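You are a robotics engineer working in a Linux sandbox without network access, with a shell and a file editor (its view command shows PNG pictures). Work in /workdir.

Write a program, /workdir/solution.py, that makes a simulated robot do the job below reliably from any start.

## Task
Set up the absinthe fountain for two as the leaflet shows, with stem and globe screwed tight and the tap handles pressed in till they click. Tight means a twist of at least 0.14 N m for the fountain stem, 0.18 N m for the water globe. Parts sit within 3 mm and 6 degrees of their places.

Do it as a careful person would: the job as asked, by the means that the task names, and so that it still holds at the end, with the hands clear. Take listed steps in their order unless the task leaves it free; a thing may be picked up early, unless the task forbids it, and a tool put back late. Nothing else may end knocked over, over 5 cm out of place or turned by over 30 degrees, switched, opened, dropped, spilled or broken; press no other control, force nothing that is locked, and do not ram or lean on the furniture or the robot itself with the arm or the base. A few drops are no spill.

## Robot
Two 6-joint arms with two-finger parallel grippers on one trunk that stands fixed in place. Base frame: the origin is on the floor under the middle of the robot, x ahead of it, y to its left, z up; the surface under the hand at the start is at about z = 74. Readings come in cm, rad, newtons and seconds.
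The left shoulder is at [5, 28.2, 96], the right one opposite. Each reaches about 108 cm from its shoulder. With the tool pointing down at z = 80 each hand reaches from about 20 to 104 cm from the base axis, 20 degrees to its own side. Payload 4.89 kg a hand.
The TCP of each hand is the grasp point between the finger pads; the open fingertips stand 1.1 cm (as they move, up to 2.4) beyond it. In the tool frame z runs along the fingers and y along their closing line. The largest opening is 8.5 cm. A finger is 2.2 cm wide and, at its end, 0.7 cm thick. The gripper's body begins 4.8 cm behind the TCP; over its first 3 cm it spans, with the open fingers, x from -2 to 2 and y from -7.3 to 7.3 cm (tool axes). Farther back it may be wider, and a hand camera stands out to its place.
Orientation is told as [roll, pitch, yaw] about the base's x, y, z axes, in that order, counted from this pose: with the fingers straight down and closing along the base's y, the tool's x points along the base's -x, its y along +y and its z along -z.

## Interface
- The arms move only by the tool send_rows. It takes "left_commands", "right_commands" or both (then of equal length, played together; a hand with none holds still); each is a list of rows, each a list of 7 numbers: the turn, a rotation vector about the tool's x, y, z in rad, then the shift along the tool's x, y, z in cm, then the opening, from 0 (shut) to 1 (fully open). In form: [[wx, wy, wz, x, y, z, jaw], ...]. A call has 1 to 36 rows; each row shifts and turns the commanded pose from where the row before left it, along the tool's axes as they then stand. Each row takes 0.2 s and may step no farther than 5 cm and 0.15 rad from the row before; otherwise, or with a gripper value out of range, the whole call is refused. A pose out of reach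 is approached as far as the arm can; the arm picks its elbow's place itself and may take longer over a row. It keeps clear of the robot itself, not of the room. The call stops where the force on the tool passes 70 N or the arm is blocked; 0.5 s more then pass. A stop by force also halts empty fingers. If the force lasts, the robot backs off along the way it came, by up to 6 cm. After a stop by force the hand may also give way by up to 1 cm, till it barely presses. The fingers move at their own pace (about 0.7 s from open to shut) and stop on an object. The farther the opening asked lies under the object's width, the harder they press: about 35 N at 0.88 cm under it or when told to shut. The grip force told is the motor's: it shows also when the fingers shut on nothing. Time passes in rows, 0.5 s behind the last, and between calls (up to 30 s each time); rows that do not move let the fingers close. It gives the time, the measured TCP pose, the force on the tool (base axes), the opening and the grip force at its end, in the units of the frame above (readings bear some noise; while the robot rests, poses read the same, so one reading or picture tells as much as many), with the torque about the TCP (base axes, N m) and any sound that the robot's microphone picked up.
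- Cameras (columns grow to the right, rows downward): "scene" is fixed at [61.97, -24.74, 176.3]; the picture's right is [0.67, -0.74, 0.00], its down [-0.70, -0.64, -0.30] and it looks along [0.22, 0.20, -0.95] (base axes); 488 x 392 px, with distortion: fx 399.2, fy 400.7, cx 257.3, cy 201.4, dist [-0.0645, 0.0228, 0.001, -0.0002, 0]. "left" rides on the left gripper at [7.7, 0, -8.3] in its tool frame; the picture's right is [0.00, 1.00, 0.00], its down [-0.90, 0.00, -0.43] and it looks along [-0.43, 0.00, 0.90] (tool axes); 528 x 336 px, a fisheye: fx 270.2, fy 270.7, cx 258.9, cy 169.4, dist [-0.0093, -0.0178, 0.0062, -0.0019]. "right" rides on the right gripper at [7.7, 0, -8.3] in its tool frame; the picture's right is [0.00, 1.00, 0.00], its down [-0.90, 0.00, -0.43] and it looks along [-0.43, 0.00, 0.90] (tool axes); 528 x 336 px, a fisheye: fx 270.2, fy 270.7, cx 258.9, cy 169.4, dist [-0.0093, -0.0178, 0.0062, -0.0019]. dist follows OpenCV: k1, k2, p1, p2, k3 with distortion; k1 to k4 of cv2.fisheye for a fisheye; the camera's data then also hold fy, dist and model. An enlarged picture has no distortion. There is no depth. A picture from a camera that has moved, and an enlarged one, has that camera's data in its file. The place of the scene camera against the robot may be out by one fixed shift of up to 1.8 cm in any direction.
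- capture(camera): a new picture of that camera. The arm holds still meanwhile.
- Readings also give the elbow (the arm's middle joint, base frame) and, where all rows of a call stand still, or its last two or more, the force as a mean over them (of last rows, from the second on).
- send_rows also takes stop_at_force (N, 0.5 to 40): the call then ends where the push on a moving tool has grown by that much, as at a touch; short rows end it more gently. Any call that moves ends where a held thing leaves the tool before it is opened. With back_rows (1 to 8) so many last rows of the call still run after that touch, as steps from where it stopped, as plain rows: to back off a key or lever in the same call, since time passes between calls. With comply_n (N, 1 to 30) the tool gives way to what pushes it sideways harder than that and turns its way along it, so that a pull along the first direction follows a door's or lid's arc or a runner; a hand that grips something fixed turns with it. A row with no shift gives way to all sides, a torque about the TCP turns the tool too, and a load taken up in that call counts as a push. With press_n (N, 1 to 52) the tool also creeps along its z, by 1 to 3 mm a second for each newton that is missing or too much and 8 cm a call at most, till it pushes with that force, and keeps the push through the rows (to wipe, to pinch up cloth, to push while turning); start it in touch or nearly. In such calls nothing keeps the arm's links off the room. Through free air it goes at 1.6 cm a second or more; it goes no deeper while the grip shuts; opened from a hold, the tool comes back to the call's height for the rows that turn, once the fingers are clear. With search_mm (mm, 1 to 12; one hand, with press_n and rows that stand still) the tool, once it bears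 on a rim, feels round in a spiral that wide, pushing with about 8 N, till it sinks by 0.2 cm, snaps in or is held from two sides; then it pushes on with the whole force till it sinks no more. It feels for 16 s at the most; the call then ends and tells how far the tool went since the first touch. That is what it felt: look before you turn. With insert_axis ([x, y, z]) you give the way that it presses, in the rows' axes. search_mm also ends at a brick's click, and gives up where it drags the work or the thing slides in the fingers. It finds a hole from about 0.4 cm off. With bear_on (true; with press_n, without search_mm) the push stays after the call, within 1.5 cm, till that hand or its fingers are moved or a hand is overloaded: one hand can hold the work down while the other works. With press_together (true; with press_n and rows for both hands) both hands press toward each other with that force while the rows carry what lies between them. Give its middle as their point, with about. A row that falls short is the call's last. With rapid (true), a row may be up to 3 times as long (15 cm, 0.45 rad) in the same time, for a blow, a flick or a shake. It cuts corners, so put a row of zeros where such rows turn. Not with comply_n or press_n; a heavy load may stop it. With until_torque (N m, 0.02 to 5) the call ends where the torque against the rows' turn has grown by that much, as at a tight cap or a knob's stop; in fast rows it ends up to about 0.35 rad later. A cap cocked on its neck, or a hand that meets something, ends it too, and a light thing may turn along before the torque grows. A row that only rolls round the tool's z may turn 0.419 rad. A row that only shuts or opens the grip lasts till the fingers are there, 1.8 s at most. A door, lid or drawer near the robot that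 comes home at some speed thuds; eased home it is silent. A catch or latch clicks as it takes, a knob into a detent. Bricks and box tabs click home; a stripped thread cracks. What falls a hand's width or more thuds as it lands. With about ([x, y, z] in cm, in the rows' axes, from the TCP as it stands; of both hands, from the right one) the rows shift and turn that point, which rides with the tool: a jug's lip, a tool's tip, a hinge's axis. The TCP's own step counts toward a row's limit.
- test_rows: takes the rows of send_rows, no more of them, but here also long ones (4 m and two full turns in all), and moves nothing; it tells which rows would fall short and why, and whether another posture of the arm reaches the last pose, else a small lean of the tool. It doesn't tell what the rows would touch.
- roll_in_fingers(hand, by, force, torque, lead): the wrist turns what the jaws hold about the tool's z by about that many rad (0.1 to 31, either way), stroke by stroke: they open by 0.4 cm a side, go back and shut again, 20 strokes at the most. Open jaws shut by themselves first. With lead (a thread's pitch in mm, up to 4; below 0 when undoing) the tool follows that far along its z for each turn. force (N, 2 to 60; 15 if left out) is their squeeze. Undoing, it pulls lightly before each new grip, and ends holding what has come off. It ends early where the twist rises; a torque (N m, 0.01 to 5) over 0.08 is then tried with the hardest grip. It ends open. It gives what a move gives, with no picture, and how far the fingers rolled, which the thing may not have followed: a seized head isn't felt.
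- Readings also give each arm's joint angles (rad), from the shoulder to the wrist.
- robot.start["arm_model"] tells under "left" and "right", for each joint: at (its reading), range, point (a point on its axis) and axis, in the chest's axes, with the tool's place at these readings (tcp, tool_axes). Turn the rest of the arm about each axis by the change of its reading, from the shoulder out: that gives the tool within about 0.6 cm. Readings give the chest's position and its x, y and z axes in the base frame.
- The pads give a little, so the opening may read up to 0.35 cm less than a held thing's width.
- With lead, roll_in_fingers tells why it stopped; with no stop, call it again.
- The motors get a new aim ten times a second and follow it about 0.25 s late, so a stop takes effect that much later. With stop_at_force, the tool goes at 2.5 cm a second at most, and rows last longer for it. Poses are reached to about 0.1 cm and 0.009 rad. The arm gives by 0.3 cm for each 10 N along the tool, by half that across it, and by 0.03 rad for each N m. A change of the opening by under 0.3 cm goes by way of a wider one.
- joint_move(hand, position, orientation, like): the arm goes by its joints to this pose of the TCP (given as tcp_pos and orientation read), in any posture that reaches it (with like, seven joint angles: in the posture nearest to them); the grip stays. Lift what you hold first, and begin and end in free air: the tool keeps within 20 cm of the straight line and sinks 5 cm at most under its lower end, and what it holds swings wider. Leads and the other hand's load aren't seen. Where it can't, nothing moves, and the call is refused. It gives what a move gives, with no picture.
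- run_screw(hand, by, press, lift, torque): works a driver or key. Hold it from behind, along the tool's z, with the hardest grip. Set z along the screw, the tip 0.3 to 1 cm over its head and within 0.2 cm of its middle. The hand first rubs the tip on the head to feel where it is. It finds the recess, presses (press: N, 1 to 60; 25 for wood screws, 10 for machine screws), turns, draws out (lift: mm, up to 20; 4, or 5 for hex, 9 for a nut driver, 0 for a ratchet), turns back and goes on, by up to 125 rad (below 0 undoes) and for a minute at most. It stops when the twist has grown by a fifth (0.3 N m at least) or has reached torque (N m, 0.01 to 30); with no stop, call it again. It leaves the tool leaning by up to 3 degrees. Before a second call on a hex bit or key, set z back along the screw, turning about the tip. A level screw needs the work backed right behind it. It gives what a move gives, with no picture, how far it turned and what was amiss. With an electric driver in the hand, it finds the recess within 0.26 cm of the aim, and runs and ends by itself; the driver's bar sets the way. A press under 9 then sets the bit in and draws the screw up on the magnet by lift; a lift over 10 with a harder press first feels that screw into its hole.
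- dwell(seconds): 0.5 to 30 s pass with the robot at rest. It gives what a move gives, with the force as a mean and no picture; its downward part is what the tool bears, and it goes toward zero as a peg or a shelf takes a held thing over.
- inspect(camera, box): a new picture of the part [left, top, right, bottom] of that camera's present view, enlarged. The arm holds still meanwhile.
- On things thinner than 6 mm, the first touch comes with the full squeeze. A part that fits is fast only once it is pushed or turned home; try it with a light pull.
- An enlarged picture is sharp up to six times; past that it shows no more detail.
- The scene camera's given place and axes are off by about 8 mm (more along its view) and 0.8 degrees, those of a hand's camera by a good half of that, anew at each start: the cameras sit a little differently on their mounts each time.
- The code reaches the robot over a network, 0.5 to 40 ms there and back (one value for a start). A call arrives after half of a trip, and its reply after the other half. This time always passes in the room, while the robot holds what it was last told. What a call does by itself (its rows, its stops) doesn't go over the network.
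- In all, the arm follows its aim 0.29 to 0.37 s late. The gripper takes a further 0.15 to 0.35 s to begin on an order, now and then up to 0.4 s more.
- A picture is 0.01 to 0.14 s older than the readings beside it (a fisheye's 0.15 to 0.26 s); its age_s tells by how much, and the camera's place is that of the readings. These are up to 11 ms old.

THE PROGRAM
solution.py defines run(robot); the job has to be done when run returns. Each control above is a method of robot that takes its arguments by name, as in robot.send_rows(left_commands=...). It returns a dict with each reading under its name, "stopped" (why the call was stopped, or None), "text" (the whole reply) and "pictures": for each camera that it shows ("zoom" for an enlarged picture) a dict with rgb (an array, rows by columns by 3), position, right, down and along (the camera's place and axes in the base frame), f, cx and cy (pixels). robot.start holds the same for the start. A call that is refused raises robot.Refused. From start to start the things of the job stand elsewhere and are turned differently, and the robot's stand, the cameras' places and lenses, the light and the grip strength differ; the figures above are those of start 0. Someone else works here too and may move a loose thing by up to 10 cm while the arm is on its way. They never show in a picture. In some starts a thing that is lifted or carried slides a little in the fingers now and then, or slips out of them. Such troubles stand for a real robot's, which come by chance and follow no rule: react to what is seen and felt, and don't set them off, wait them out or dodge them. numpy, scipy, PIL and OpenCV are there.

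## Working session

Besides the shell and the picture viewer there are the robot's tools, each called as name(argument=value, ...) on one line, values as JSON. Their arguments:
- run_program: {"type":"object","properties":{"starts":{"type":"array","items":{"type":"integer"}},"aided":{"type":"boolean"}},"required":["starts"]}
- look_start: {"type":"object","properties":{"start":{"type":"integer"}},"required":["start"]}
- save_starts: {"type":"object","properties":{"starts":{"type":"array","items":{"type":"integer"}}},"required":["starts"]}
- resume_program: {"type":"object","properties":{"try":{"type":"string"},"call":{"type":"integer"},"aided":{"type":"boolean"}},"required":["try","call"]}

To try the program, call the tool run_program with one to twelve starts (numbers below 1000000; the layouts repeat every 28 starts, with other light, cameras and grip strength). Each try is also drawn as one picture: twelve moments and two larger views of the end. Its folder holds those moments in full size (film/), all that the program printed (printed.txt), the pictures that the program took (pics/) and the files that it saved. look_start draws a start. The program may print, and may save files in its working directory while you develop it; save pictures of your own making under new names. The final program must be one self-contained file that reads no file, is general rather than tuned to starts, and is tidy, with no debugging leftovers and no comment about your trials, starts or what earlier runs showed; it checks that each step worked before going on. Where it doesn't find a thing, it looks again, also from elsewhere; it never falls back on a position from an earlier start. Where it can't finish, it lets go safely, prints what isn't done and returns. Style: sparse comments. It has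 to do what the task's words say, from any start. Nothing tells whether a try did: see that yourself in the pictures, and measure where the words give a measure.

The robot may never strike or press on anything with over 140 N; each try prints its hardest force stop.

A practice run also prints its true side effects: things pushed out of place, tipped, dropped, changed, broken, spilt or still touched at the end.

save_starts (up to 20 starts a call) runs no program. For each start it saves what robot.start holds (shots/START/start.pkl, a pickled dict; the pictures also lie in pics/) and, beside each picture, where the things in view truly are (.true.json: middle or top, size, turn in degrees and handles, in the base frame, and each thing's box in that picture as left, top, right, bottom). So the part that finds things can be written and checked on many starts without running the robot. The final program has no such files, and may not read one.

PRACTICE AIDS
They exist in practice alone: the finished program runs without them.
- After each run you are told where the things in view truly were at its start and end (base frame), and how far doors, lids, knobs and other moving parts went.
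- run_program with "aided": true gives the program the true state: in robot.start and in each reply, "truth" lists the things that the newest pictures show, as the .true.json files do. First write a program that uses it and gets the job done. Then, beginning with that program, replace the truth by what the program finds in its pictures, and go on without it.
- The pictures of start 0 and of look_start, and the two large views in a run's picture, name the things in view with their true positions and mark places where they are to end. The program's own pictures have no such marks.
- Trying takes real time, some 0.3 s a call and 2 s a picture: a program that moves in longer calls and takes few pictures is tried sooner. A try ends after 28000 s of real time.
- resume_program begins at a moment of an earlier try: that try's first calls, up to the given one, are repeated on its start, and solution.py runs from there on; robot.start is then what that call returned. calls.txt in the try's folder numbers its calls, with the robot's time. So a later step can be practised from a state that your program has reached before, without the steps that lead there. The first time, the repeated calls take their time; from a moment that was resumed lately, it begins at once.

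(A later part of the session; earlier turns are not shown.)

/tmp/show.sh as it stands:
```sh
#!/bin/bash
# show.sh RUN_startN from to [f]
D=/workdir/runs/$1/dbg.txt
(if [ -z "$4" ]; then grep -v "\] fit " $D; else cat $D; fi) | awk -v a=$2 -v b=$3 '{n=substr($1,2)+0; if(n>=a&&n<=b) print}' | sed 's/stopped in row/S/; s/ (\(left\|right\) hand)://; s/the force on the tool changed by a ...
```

```bash
cd /workdir && /tmp/show.sh 017_start19 139 243 f
```

```text
[139 353s] fit base [36 37] share 0.64 moved [0.15 -0.0 -0.0] 0.0deg err [0.15 0.04 -0.0] yaw 0 tilt 0.0/0
[139 353s] PLAN bar left pitch 38 hold 0 True at [63.1 4.9 75.1] wall 548 cpu 75
[140 360s] . l 20 [59.9 0.57 81.96] F [0.0 0.0 -0.3] T [-0.02 -0.02 0.02] w 5.24 0.1 
[141 360s] fit bar [38] share 0.53 moved [0.13 -0.04 0.0] 0.1deg err [0.03 0.01 0.01] yaw -0 tilt 0.0/0
[142 364s] . l 16 f4 [62.95 3.98 77.03] F [0.0 0.5 -0.3] T [0.02 0.01 -0.01] w 5.24 0.1 
[143 365s] . l 3 [62.86 4.25 76.85] F [0.0 0.2 0.0] T [-0.01 -0.02 0.06] w 5.24 0.0 
[144 367s] . l 1 [62.85 4.26 76.85] F [0.1 0.0 0.2] T [-0.13 0.03 -0.04] w 3.33 26.8 
[145 369s] . l 9 f12 [62.84 4.33 79.31] F [-0.0 -0.2 -2.4] T [0.01 -0.01 0.01] w 3.33 26.7 
[145 369s] > put
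[146 378s] . l 36 [80.21 0.48 102.33] F [0.8 -1.0 -2.1] T [0.04 -0.02 0.0] w 3.33 25.7 
[147 379s] . l 5 [82.27 0.03 100.88] F [0.3 0.3 -2.3] T [0.03 0.0 -0.02] w 3.33 26.6 
[147 379s] > watch
[148 383s] . r 15 [62.9 -0.01 107.07] F [0.6 0.0 -0.2] T [-0.02 -0.01 -0.02] w 8.51 0.0 
[148 383s] < watch True
[148 383s] > measure_load
[150 383s] fit stem [39 40] share 0.60 moved [-0.01 -0.03 -0.05] 0.0deg err [-0.02 0.02 -0.1] yaw 0 tilt 0.0/0
[150 383s] fit stem [39] share 0.57 moved [-0.03 -0.11 -0.11] 0.0deg err [-0.05 -0.09 -0.22] yaw 0 tilt 0.0/0
[150 383s] fit stem [40] share 0.63 moved [0.02 0.0 -0.03] 0.0deg err [-0.0 0.02 -0.14] yaw 0 tilt 0.0/0
[150 383s] fit bar [39 40] share 0.39 moved [-0.06 -0.07 0.04] 1.2deg err [-0.06 -0.04 0.08] yaw -4 tilt 0.9/1
[150 383s] fit bar [39 40] share 0.24 moved [-0.05 -0.2 0.11] 0.5deg err [0.06 0.29 -0.22] yaw -4 tilt 0.9/1
[150 383s] fit bar [39 40] share 0.28 moved [0.05 0.21 -0.21] 0.9deg err [-0.07 -0.22 0.2] yaw -3 tilt 1.2/1
[150 383s] fit bar [39 40] share 0.26 moved [0.1 0.35 0.17] 0.6deg err [0.01 0.02 -0.26] yaw -4 tilt 1.2/1
[150 383s] fit bar [39 40] share 0.32 moved [-0.11 -0.18 -0.27] 2.2deg err [-0.02 0.21 0.25] yaw -2 tilt 1.3/1
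[150 383s] fit bar [39 40] share 0.19 moved [-0.03 0.02 0.2] 0.4deg err [-0.02 0.08 0.24] yaw -4 tilt 12.2/1
[150 383s] fit bar [39 40] share 0.14 moved [0.03 0.07 0.02] 2.2deg err [0.02 0.07 0.06] yaw -4 tilt 8.7/1
[150 383s] fit bar [39 40] share 0.16 moved [-0.04 -0.04 0.15] 1.6deg err [-0.01 0.09 -0.65] yaw -5 tilt 0.6/1
[150 383s] fit bar [39 40] share 0.18 moved [0.06 0.07 -0.14] 0.5deg err [0.02 0.0 0.75] yaw -4 tilt 1.1/1
[150 383s] fit bar [39 40] share 0.24 moved [-0.08 -0.18 -0.16] 2.0deg err [0.13 0.67 -0.02] yaw -2 tilt 0.4/1
[150 383s] fit bar [39 40] share 0.27 moved [-0.01 0.09 0.15] 0.7deg err [-0.22 -0.69 0.09] yaw -4 tilt 0.2/1
[151 386s] . l 5 f5 [82.07 0.66 99.6] F [-0.3 0.2 -2.6] T [0.02 -0.01 0.01] w 3.33 26.4 
[152 387s] . l 3 [81.97 0.6 99.67] F [-0.1 0.2 -2.4] T [0.03 -0.02 -0.01] w 3.33 26.6 
[153 388s] . l 3 [82.11 0.5 99.69] F [0.1 0.2 -2.4] T [0.02 0.0 0.0] w 3.33 26.2 
[154 390s] . l 3 [81.98 0.65 99.64] F [0.1 0.2 -2.3] T [0.02 -0.02 0.0] w 3.33 27.0 
[155 391s] . l 3 [81.98 0.64 99.67] F [0.0 0.2 -2.5] T [0.03 -0.02 -0.01] w 3.33 26.3 
[155 391s] > measure_load
[157 391s] fit stem [41 42] share 0.60 moved [0.01 0.01 -0.04] 0.0deg err [-0.0 0.03 -0.15] yaw 0 tilt 0.0/0
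[157 391s] fit stem [41] share 0.56 moved [-0.03 -0.12 -0.11] 0.0deg err [-0.03 -0.09 -0.26] yaw 0 tilt 0.0/0
[157 391s] fit stem [42] share 0.62 moved [0.04 0.0 -0.03] 0.0deg err [0.03 0.03 -0.17] yaw 0 tilt 0.0/0
[157 391s] fit bar [41 42] share 0.39 moved [-0.02 -0.01 0.01] 0.5deg err [-0.0 -0.03 0.06] yaw -3 tilt 0.5/2
[157 391s] fit bar [41 42] share 0.27 moved [-0.07 -0.28 0.15] 0.9deg err [0.07 0.17 -0.17] yaw -4 tilt 1.0/2
[157 391s] fit bar [41 42] share 0.32 moved [0.01 0.01 -0.31] 1.7deg err [-0.09 -0.47 0.1] yaw -2 tilt 1.3/2
[157 391s] fit bar [41 42] share 0.24 moved [0.08 0.38 0.21] 0.7deg err [0.0 0.01 -0.22] yaw -4 tilt 1.0/2
[157 391s] fit bar [41 42] share 0.29 moved [-0.06 -0.09 -0.3] 2.7deg err [0.06 0.24 0.23] yaw -1 tilt 1.7/2
[157 391s] fit bar [41 42] share 0.17 moved [0.01 0.06 0.14] 1.9deg err [0.03 0.08 0.19] yaw -3 tilt 10.1/2
[157 391s] fit bar [41 42] share 0.14 moved [0.04 0.1 -0.06] 2.7deg err [0.05 0.05 -0.01] yaw -3 tilt 8.4/2
[157 391s] fit bar [41 42] share 0.18 moved [0.04 0.07 0.15] 1.1deg err [0.08 0.17 -0.64] yaw -4 tilt 0.2/2
[157 391s] fit bar [41 42] share 0.20 moved [0.01 0.04 -0.18] 1.1deg err [0.01 -0.08 0.71] yaw -2 tilt 0.6/2
[157 391s] fit bar [41 42] share 0.28 moved [-0.15 -0.36 -0.16] 1.3deg err [0.09 0.43 -0.0] yaw -2 tilt 0.3/2
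[157 391s] fit bar [41 42] share 0.28 moved [0.02 0.13 0.12] 1.0deg err [-0.18 -0.7 0.06] yaw -2 tilt 0.7/2
[158 394s] . l 3 f5 [82.09 0.51 99.31] F [-0.4 0.0 -2.5] T [0.03 0.02 0.01] w 3.33 26.4 
[159 395s] . l 3 [82.09 0.51 99.32] F [0.1 -0.1 -2.4] T [0.03 -0.03 -0.03] w 3.33 26.2 
[160 396s] . l 3 [82.09 0.67 99.33] F [0.1 0.1 -2.7] T [0.01 -0.05 0.01] w 3.33 26.3 
[161 398s] . l 3 [82.2 0.63 99.38] F [-0.4 0.2 -2.2] T [-0.01 -0.02 0.01] w 3.33 26.9 
[162 399s] . l 3 [82.1 0.61 99.4] F [-0.3 0.2 -2.4] T [0.01 0.01 -0.06] w 3.33 26.4 
[162 399s] > bed
[163 406s] . l 36 f3 [81.98 0.57 96.81] F [1.0 0.4 -2.7] T [0.03 -0.03 0.05] w 3.33 27.2 S 32 
[164 407s] . l 3 [81.96 0.57 96.82] F [3.0 0.2 -3.6] T [0.07 -0.07 0.0] w 3.33 26.9 
[165 410s] . l 17 f3 [82.03 0.56 95.95] F [0.1 1.2 -2.2] T [0.04 -0.03 0.01] w 3.33 26.7 S 15 
[166 412s] . l 3 [82.04 0.55 95.98] F [0.3 0.9 -3.1] T [0.02 0.02 0.0] w 3.33 26.8 
[167 413s] . l 8 f3 [82.03 0.56 95.95] F [-0.1 0.2 -2.9] T [0.04 -0.03 0.02] w 3.33 26.3 S 4 
[167 413s] < bed 0.133
[167 413s] > let_go
[168 414s] . l 1 [81.92 0.55 95.92] F [0.3 0.3 -0.7] T [-0.03 0.02 0.02] w 5.18 0.0 
[169 418s] . l 17 f2.5 [83.02 4.75 101.47] F [0.2 0.0 0.0] T [0.0 0.0 0.02] w 5.18 0.1 
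[169 418s] > check
[171 418s] fit stem [43 44] share 0.57 moved [0.02 -0.0 -0.01] 0.0deg err [0.02 0.02 -0.16] yaw 0 tilt 0.0/0
[171 418s] fit stem [43] share 0.52 moved [-0.01 -0.05 -0.05] 0.0deg err [0.01 -0.02 -0.21] yaw 0 tilt 0.0/0
[171 418s] fit stem [44] share 0.60 moved [0.0 0.0 0.01] 0.0deg err [0.02 0.03 -0.15] yaw 0 tilt 0.0/0
[171 418s] fit bar [43 44] share 0.45 moved [-0.05 -0.02 -0.01] 2.1deg err [-0.05 0.01 -0.0] yaw -1 tilt 0.8/0
[171 418s] fit bar [43 44] share 0.31 moved [-0.26 -0.02 -0.11] 0.8deg err [0.24 0.01 -0.1] yaw -3 tilt 0.8/0
[171 418s] fit bar [43 44] share 0.50 moved [0.36 -0.03 0.03] 2.6deg err [-0.14 0.0 0.04] yaw -0 tilt 0.5/0
[171 418s] < CHECK bar seen True done False miss [-0.07 -0.02 0.01] [-0.4 -0.7 1.9]
[172 423s] . r 15 [40.99 -23.41 124.07] F [-0.3 -0.2 0.0] T [0.03 0.05 0.0] w 8.51 0.0 
[173 427s] . l 20 [40.95 23.53 123.97] F [-0.1 0.2 -0.0] T [0.03 0.0 -0.03] w 5.18 0.1 
[174 429s] . l 1 [40.94 23.53 123.97] F [0.0 0.1 -0.1] T [-0.04 0.0 -0.03] w 8.47 0.1 
[176 429s] > check_base
[178 429s] fit base [47 48] share 0.64 moved [0.08 0.1 -0.0] 0.0deg err [0.08 0.15 -0.0] yaw 0 tilt 0.0/0
[178 429s] > look_again
[179 433s] . r 16 [71.93 -6.01 104.08] F [-0.0 0.3 -0.3] T [-0.02 0.01 0.0] w 8.51 0.0 
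[179 433s] > watch
[180 437s] . l 17 [78.89 10.9 101.13] F [0.2 -0.2 0.1] T [0.01 0.0 -0.02] w 8.47 0.2 
[180 437s] < watch True
[180 437s] > check
[182 437s] fit stem [49 50] share 0.56 moved [0.04 0.0 0.01] 0.2deg err [0.06 0.03 -0.15] yaw 0 tilt 0.2/0
[182 437s] fit stem [49] share 0.57 moved [-0.0 -0.0 -0.02] 0.0deg err [0.06 0.02 -0.17] yaw 0 tilt 0.2/0
[182 437s] fit stem [50] share 0.52 moved [0.02 0.01 0.02] 0.0deg err [0.08 0.03 -0.13] yaw 0 tilt 0.2/0
[182 437s] fit bar [49 50] share 0.52 moved [-0.02 -0.04 0.02] 1.2deg err [-0.07 -0.03 0.02] yaw 0 tilt 0.4/0
[182 437s] < CHECK bar seen True done False miss [-0.15 -0.05 0.02] [0.3 -0.3 2.7]
[183 442s] . r 16 [41.17 -23.47 124.11] F [-0.3 -0.4 -0.1] T [0.02 -0.03 0.01] w 8.51 0.1 
[184 446s] . l 17 [41.05 23.35 123.72] F [-0.4 0.3 -0.1] T [0.02 -0.02 -0.02] w 8.47 0.0 
[184 446s] > mend
[184 446s] PLAN bar left pitch 38 hold 0 False at [81.7 -0.2 94.1] wall 659 cpu 81
[185 451s] . l 19 [82.55 4.42 101.61] F [0.1 -0.3 -0.3] T [0.02 0.0 0.04] w 5.22 0.1 
[186 451s] fit bar [51] share 0.46 moved [-0.01 0.1 0.0] 0.2deg err [-0.09 0.07 0.02] yaw 0 tilt 0.4/0
[186 451s] fit bar [51] share 0.21 moved [-0.28 -0.05 0.0] 2.5deg err [0.25 -0.09 0.02] yaw -2 tilt 0.4/0
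[186 451s] fit bar [51] share 0.22 moved [0.4 -0.06 0.0] 1.7deg err [-0.27 -0.09 0.02] yaw 2 tilt 0.4/0
[186 451s] fit bar [51] share 0.46 moved [-0.01 -0.5 0.0] 0.2deg err [-0.09 0.07 0.02] yaw 0 tilt 0.4/0
[186 451s] fit bar [51] share 0.33 moved [0.01 0.45 -0.0] 0.1deg err [-0.07 -0.19 0.02] yaw -0 tilt 0.4/0
[186 451s] fit bar [51] share 0.21 moved [-0.03 0.01 -0.0] 0.6deg err [-0.1 -0.02 0.02] yaw 12 tilt 0.4/0
[186 451s] fit bar [51] share 0.21 moved [-0.02 0.02 -0.0] 0.4deg err [-0.1 -0.01 0.02] yaw -12 tilt 0.4/0
[186 451s] fit bar [51] share 0.16 moved [-0.29 -0.2 0.0] 1.8deg err [0.23 0.37 0.02] yaw -2 tilt 0.4/0
[186 451s] fit bar [51] share 0.20 moved [0.37 -0.06 -0.0] 1.8deg err [-0.3 -0.69 0.02] yaw 2 tilt 0.4/0
[186 451s] fit bar [51] share 0.15 moved [-0.26 0.19 -0.0] 1.4deg err [0.27 -0.44 0.02] yaw -1 tilt 0.4/0
[186 451s] fit bar [51] share 0.12 moved [0.06 -0.21 0.0] 0.5deg err [-0.61 0.36 0.02] yaw 1 tilt 0.4/0
[187 455s] . l 16 f4 [81.99 1.13 95.85] F [-0.1 -0.1 0.0] T [0.0 0.03 0.03] w 5.22 0.1 
[188 456s] . l 3 [81.93 0.69 95.77] F [0.2 0.1 -0.1] T [-0.01 0.02 -0.02] w 5.22 0.0 
[189 459s] . l 1 [81.96 0.74 95.77] F [1.5 1.5 -0.1] T [0.01 -0.01 -0.02] w 3.3 26.0 
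[190 461s] . l 8 t0.12 [81.98 0.77 95.77] F [3.4 0.2 0.1] T [0.0 0.01 0.06] w 3.3 26.1 
[190 461s] > watch
[191 465s] . r 15 [62.97 -0.15 103.64] F [-0.1 0.1 -0.1] T [0.03 -0.01 -0.01] w 8.51 0.0 
[191 465s] < watch True
[191 465s] > let_go
[192 466s] . l 1 [81.97 0.78 95.78] F [0.7 0.2 0.2] T [-0.02 0.0 -0.03] w 5.19 0.1 
[193 470s] . l 16 f2.5 [82.74 4.84 101.32] F [0.0 0.2 0.1] T [0.02 -0.01 0.03] w 5.19 0.0 
[193 470s] > check
[195 470s] fit stem [52 53] share 0.58 moved [-0.08 -0.01 -0.01] 0.2deg err [-0.02 0.02 -0.16] yaw 0 tilt 0.1/0
[195 470s] fit stem [52] share 0.52 moved [-0.01 -0.03 -0.05] 0.0deg err [-0.02 -0.01 -0.21] yaw 0 tilt 0.1/0
[195 470s] fit stem [53] share 0.61 moved [0.07 -0.0 -0.02] 0.0deg err [0.05 0.01 -0.18] yaw 0 tilt 0.1/0
[195 470s] fit bar [52 53] share 0.41 moved [-0.13 0.02 0.04] 1.5deg err [-0.06 0.03 0.04] yaw -4 tilt 1.3/0
[195 470s] fit bar [52 53] share 0.37 moved [-0.14 -0.0 -0.13] 2.0deg err [0.43 0.01 -0.13] yaw -5 tilt 1.9/0
[195 470s] fit bar [52 53] share 0.55 moved [0.33 -0.01 0.06] 4.4deg err [-0.1 0.01 0.06] yaw -0 tilt 0.4/0
[195 470s] < CHECK bar seen True done False miss [-0.08 -0.0 0.07] [-0.2 -0.3 4.4]
[196 474s] . r 15 [40.89 -23.48 124.12] F [-0.1 -0.1 0.2] T [0.02 -0.04 0.02] w 8.51 0.1 
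[197 479s] . l 20 [41.05 23.31 124.29] F [-0.3 -0.0 0.1] T [-0.02 0.02 0.03] w 5.19 0.2 
[198 480s] . l 1 [41.05 23.3 124.29] F [0.0 -0.0 0.1] T [0.0 0.02 0.0] w 8.47 0.0 
[200 480s] > check_base
[202 480s] fit base [56 57] share 0.62 moved [-0.0 0.06 -0.0] 0.0deg err [-0.01 0.11 -0.0] yaw 0 tilt 0.0/0
[202 480s] > look_again
[203 485s] . r 16 [71.87 -5.9 104.18] F [0.0 0.1 0.2] T [0.03 0.0 0.0] w 8.51 0.1 
[203 485s] > watch
[204 489s] . l 17 [78.61 10.59 100.72] F [0.2 0.0 0.1] T [0.01 0.01 0.02] w 8.47 0.0 
[204 489s] < watch True
[204 489s] > check
[206 489s] fit stem [58 59] share 0.56 moved [0.08 -0.0 -0.0] 0.1deg err [0.07 0.01 -0.16] yaw 0 tilt 0.2/0
[206 489s] fit stem [58] share 0.57 moved [0.0 -0.0 -0.02] 0.0deg err [0.07 0.01 -0.18] yaw 0 tilt 0.2/0
[206 489s] fit stem [59] share 0.53 moved [0.04 0.02 0.04] 0.0deg err [0.1 0.03 -0.12] yaw 0 tilt 0.2/0
[206 489s] fit bar [58 59] share 0.53 moved [0.01 -0.07 -0.02] 0.7deg err [-0.09 -0.06 0.04] yaw -1 tilt 0.1/0
[206 489s] < CHECK bar seen True done False miss [-0.17 -0.06 0.05] [0.0 -0.1 3.8]
[207 494s] . r 16 [41.19 -23.35 124.05] F [-0.4 -0.2 -0.0] T [-0.02 0.0 -0.05] w 8.51 0.0 
[208 498s] . l 17 [41.31 23.67 124.15] F [-0.3 0.1 -0.3] T [0.0 0.01 0.03] w 8.47 0.1 
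[208 498s] > mend
[208 498s] PLAN bar left pitch 38 hold 0 False at [81.7 -0.3 94.1] wall 716 cpu 84
[209 503s] . l 19 [82.4 4.87 101.35] F [0.2 -0.3 -0.4] T [0.0 0.01 0.03] w 5.2 0.0 
[210 503s] fit bar [60] share 0.51 moved [0.0 0.08 0.0] 0.6deg err [-0.09 0.02 0.04] yaw -0 tilt 0.1/0
[211 507s] . l 16 f4 [81.67 0.63 95.84] F [0.4 -0.3 0.1] T [0.0 0.01 0.01] w 5.2 0.0 
[212 508s] . l 3 [81.9 0.64 95.78] F [0.1 0.2 -0.0] T [-0.01 0.04 0.0] w 5.2 0.2 
[213 510s] . l 1 [81.94 0.64 95.79] F [0.6 0.1 0.1] T [0.02 -0.04 0.03] w 3.33 26.4 
[214 513s] . l 11 t0.12 [81.96 0.71 95.78] F [0.1 0.5 0.0] T [-0.05 -0.05 0.0] w 3.33 26.4 
[214 513s] > watch
[215 517s] . r 15 [63.01 -0.26 103.65] F [0.2 0.2 0.1] T [-0.01 0.01 0.0] w 8.51 0.1 
[215 517s] < watch True
[215 517s] > let_go
[216 518s] . l 1 [81.95 0.7 95.78] F [0.1 0.0 0.0] T [-0.04 0.01 -0.02] w 5.17 0.0 
[217 522s] . l 16 f2.5 [83.07 4.89 101.23] F [0.0 -0.1 -0.0] T [-0.03 0.01 0.01] w 5.17 0.0 
[217 522s] > check
[219 522s] fit stem [61 62] share 0.58 moved [-0.06 -0.0 -0.02] 0.1deg err [0.0 0.01 -0.18] yaw 0 tilt 0.0/0
[219 522s] fit stem [61] share 0.52 moved [-0.01 -0.04 -0.06] 0.0deg err [-0.01 -0.03 -0.23] yaw 0 tilt 0.0/0
[219 522s] fit stem [62] share 0.60 moved [0.06 -0.0 -0.02] 0.0deg err [0.06 0.01 -0.2] yaw 0 tilt 0.0/0
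[219 522s] fit bar [61 62] share 0.41 moved [-0.08 0.05 0.03] 1.6deg err [-0.01 0.05 0.02] yaw -3 tilt 1.4/0
[219 522s] fit bar [61 62] share 0.38 moved [-0.2 0.02 -0.11] 1.8deg err [0.37 0.02 -0.12] yaw -4 tilt 1.8/0
[219 522s] fit bar [61 62] share 0.55 moved [0.32 0.02 0.06] 3.9deg err [-0.1 0.02 0.05] yaw 0 tilt 0.3/0
[219 522s] < CHECK bar seen True done False miss [-0.1 0.02 0.08] [-0.2 -0.2 3.9]
[220 526s] . r 15 [40.87 -23.5 123.7] F [-0.1 0.0 0.1] T [-0.02 0.0 0.0] w 8.51 0.0 
[221 531s] . l 20 [41.44 23.72 124.22] F [-0.2 -0.0 0.0] T [-0.01 0.0 0.02] w 5.17 0.1 
[222 532s] . l 1 [41.44 23.63 124.22] F [-0.2 0.0 -0.1] T [0.02 -0.02 -0.02] w 8.49 0.1 
[224 532s] > check_base
[226 532s] fit base [65 66] share 0.55 moved [0.07 -0.0 -0.0] 0.1deg err [0.06 0.05 -0.0] yaw 0 tilt 0.0/0
[226 532s] > look_again
[227 537s] . r 16 [71.94 -5.72 104.52] F [0.2 0.3 0.1] T [-0.02 0.0 -0.02] w 8.51 0.1 
[227 537s] > watch
[228 541s] . l 17 [78.49 10.32 100.92] F [0.1 -0.3 0.1] T [-0.04 0.03 -0.04] w 8.49 0.1 
[228 541s] < watch True
[228 541s] > check
[230 541s] fit stem [67 68] share 0.56 moved [0.06 0.05 0.03] 0.1deg err [0.06 0.06 -0.14] yaw 0 tilt 0.2/0
[230 541s] fit stem [67] share 0.57 moved [0.01 -0.03 -0.01] 0.0deg err [0.07 0.04 -0.15] yaw 0 tilt 0.2/0
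[230 541s] fit stem [68] share 0.53 moved [0.04 0.03 0.03] 0.0deg err [0.1 0.09 -0.12] yaw 0 tilt 0.2/0
[230 541s] fit bar [67 68] share 0.52 moved [0.0 -0.02 -0.01] 0.5deg err [-0.1 0.0 0.04] yaw 0 tilt 0.3/0
[230 541s] < CHECK bar seen True done False miss [-0.17 -0.05 0.03] [0.1 -0.3 3.6]
[231 545s] . r 16 [40.92 -23.2 124.13] F [-0.2 0.1 -0.0] T [0.01 0.01 0.01] w 8.51 0.0 
[232 549s] . l 17 [40.96 23.54 123.85] F [-0.2 -0.2 -0.1] T [-0.04 -0.02 -0.01] w 8.49 0.0 
[232 549s] > mend
[232 549s] PLAN bar left pitch 38 hold 0 False at [81.7 -0.2 94.1] wall 772 cpu 88
[233 554s] . l 19 [82.55 4.97 101.43] F [0.1 -0.5 0.1] T [0.01 -0.01 0.0] w 5.19 0.1 
[234 554s] fit bar [69] share 0.51 moved [0.02 0.05 0.0] 0.3deg err [-0.08 0.06 0.04] yaw 0 tilt 0.3/0
[235 558s] . l 16 f4 [81.71 0.75 95.92] F [-0.1 -0.2 0.0] T [0.01 0.0 0.0] w 5.19 0.0 
[236 560s] . l 3 [81.92 0.68 95.77] F [-0.1 -0.2 0.4] T [0.02 -0.01 -0.01] w 5.19 0.1 
[237 562s] . l 1 [81.94 0.71 95.78] F [-0.0 0.1 0.1] T [-0.02 -0.05 -0.01] w 3.33 26.5 
[238 565s] . l 10 t0.12 [82.08 0.65 95.79] F [-0.3 1.8 -0.0] T [0.0 -0.01 0.0] w 3.33 26.8 
[238 565s] > watch
[239 568s] . r 15 [63.17 -0.51 103.86] F [0.1 0.1 0.1] T [-0.01 -0.02 -0.03] w 8.51 0.0 
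[239 568s] < watch True
[239 568s] > let_go
[240 570s] . l 1 [82.08 0.64 95.79] F [-0.2 0.6 -0.1] T [0.0 0.0 -0.03] w 5.17 0.1 
[241 574s] . l 16 f2.5 [83.07 4.74 101.36] F [0.3 -0.1 -0.0] T [0.02 -0.01 0.01] w 5.17 0.1 
[241 574s] > check
[243 574s] fit stem [70 71] share 0.58 moved [-0.08 -0.08 -0.03] 0.1deg err [-0.02 -0.02 -0.17] yaw 0 tilt 0.1/0
[243 574s] fit stem [70] share 0.54 moved [-0.0 -0.01 -0.06] 0.0deg err [-0.03 -0.03 -0.23] yaw 0 tilt 0.1/0
[243 574s] fit stem [71] share 0.60 moved [0.05 -0.0 -0.01] 0.0deg err [0.03 -0.02 -0.18] yaw 0 tilt 0.1/0
[243 574s] fit bar [70 71] share 0.41 moved [-0.05 -0.12 0.02] 1.5deg err [-0.08 -0.07 0.03] yaw -3 tilt 1.2/0
[243 574s] fit bar [70 71] share 0.37 moved [-0.17 -0.11 -0.12] 1.7deg err [0.3 -0.06 -0.11] yaw -3 tilt 1.7/0
[243 574s] fit bar [70 71] share 0.53 moved [0.38 -0.14 0.05] 4.1deg err [-0.15 -0.09 0.06] yaw 0 tilt 0.4/0
[243 574s] < CHECK bar seen True done True miss [0.0 0.0 0.0] [0.0 0.0 4.0]
```

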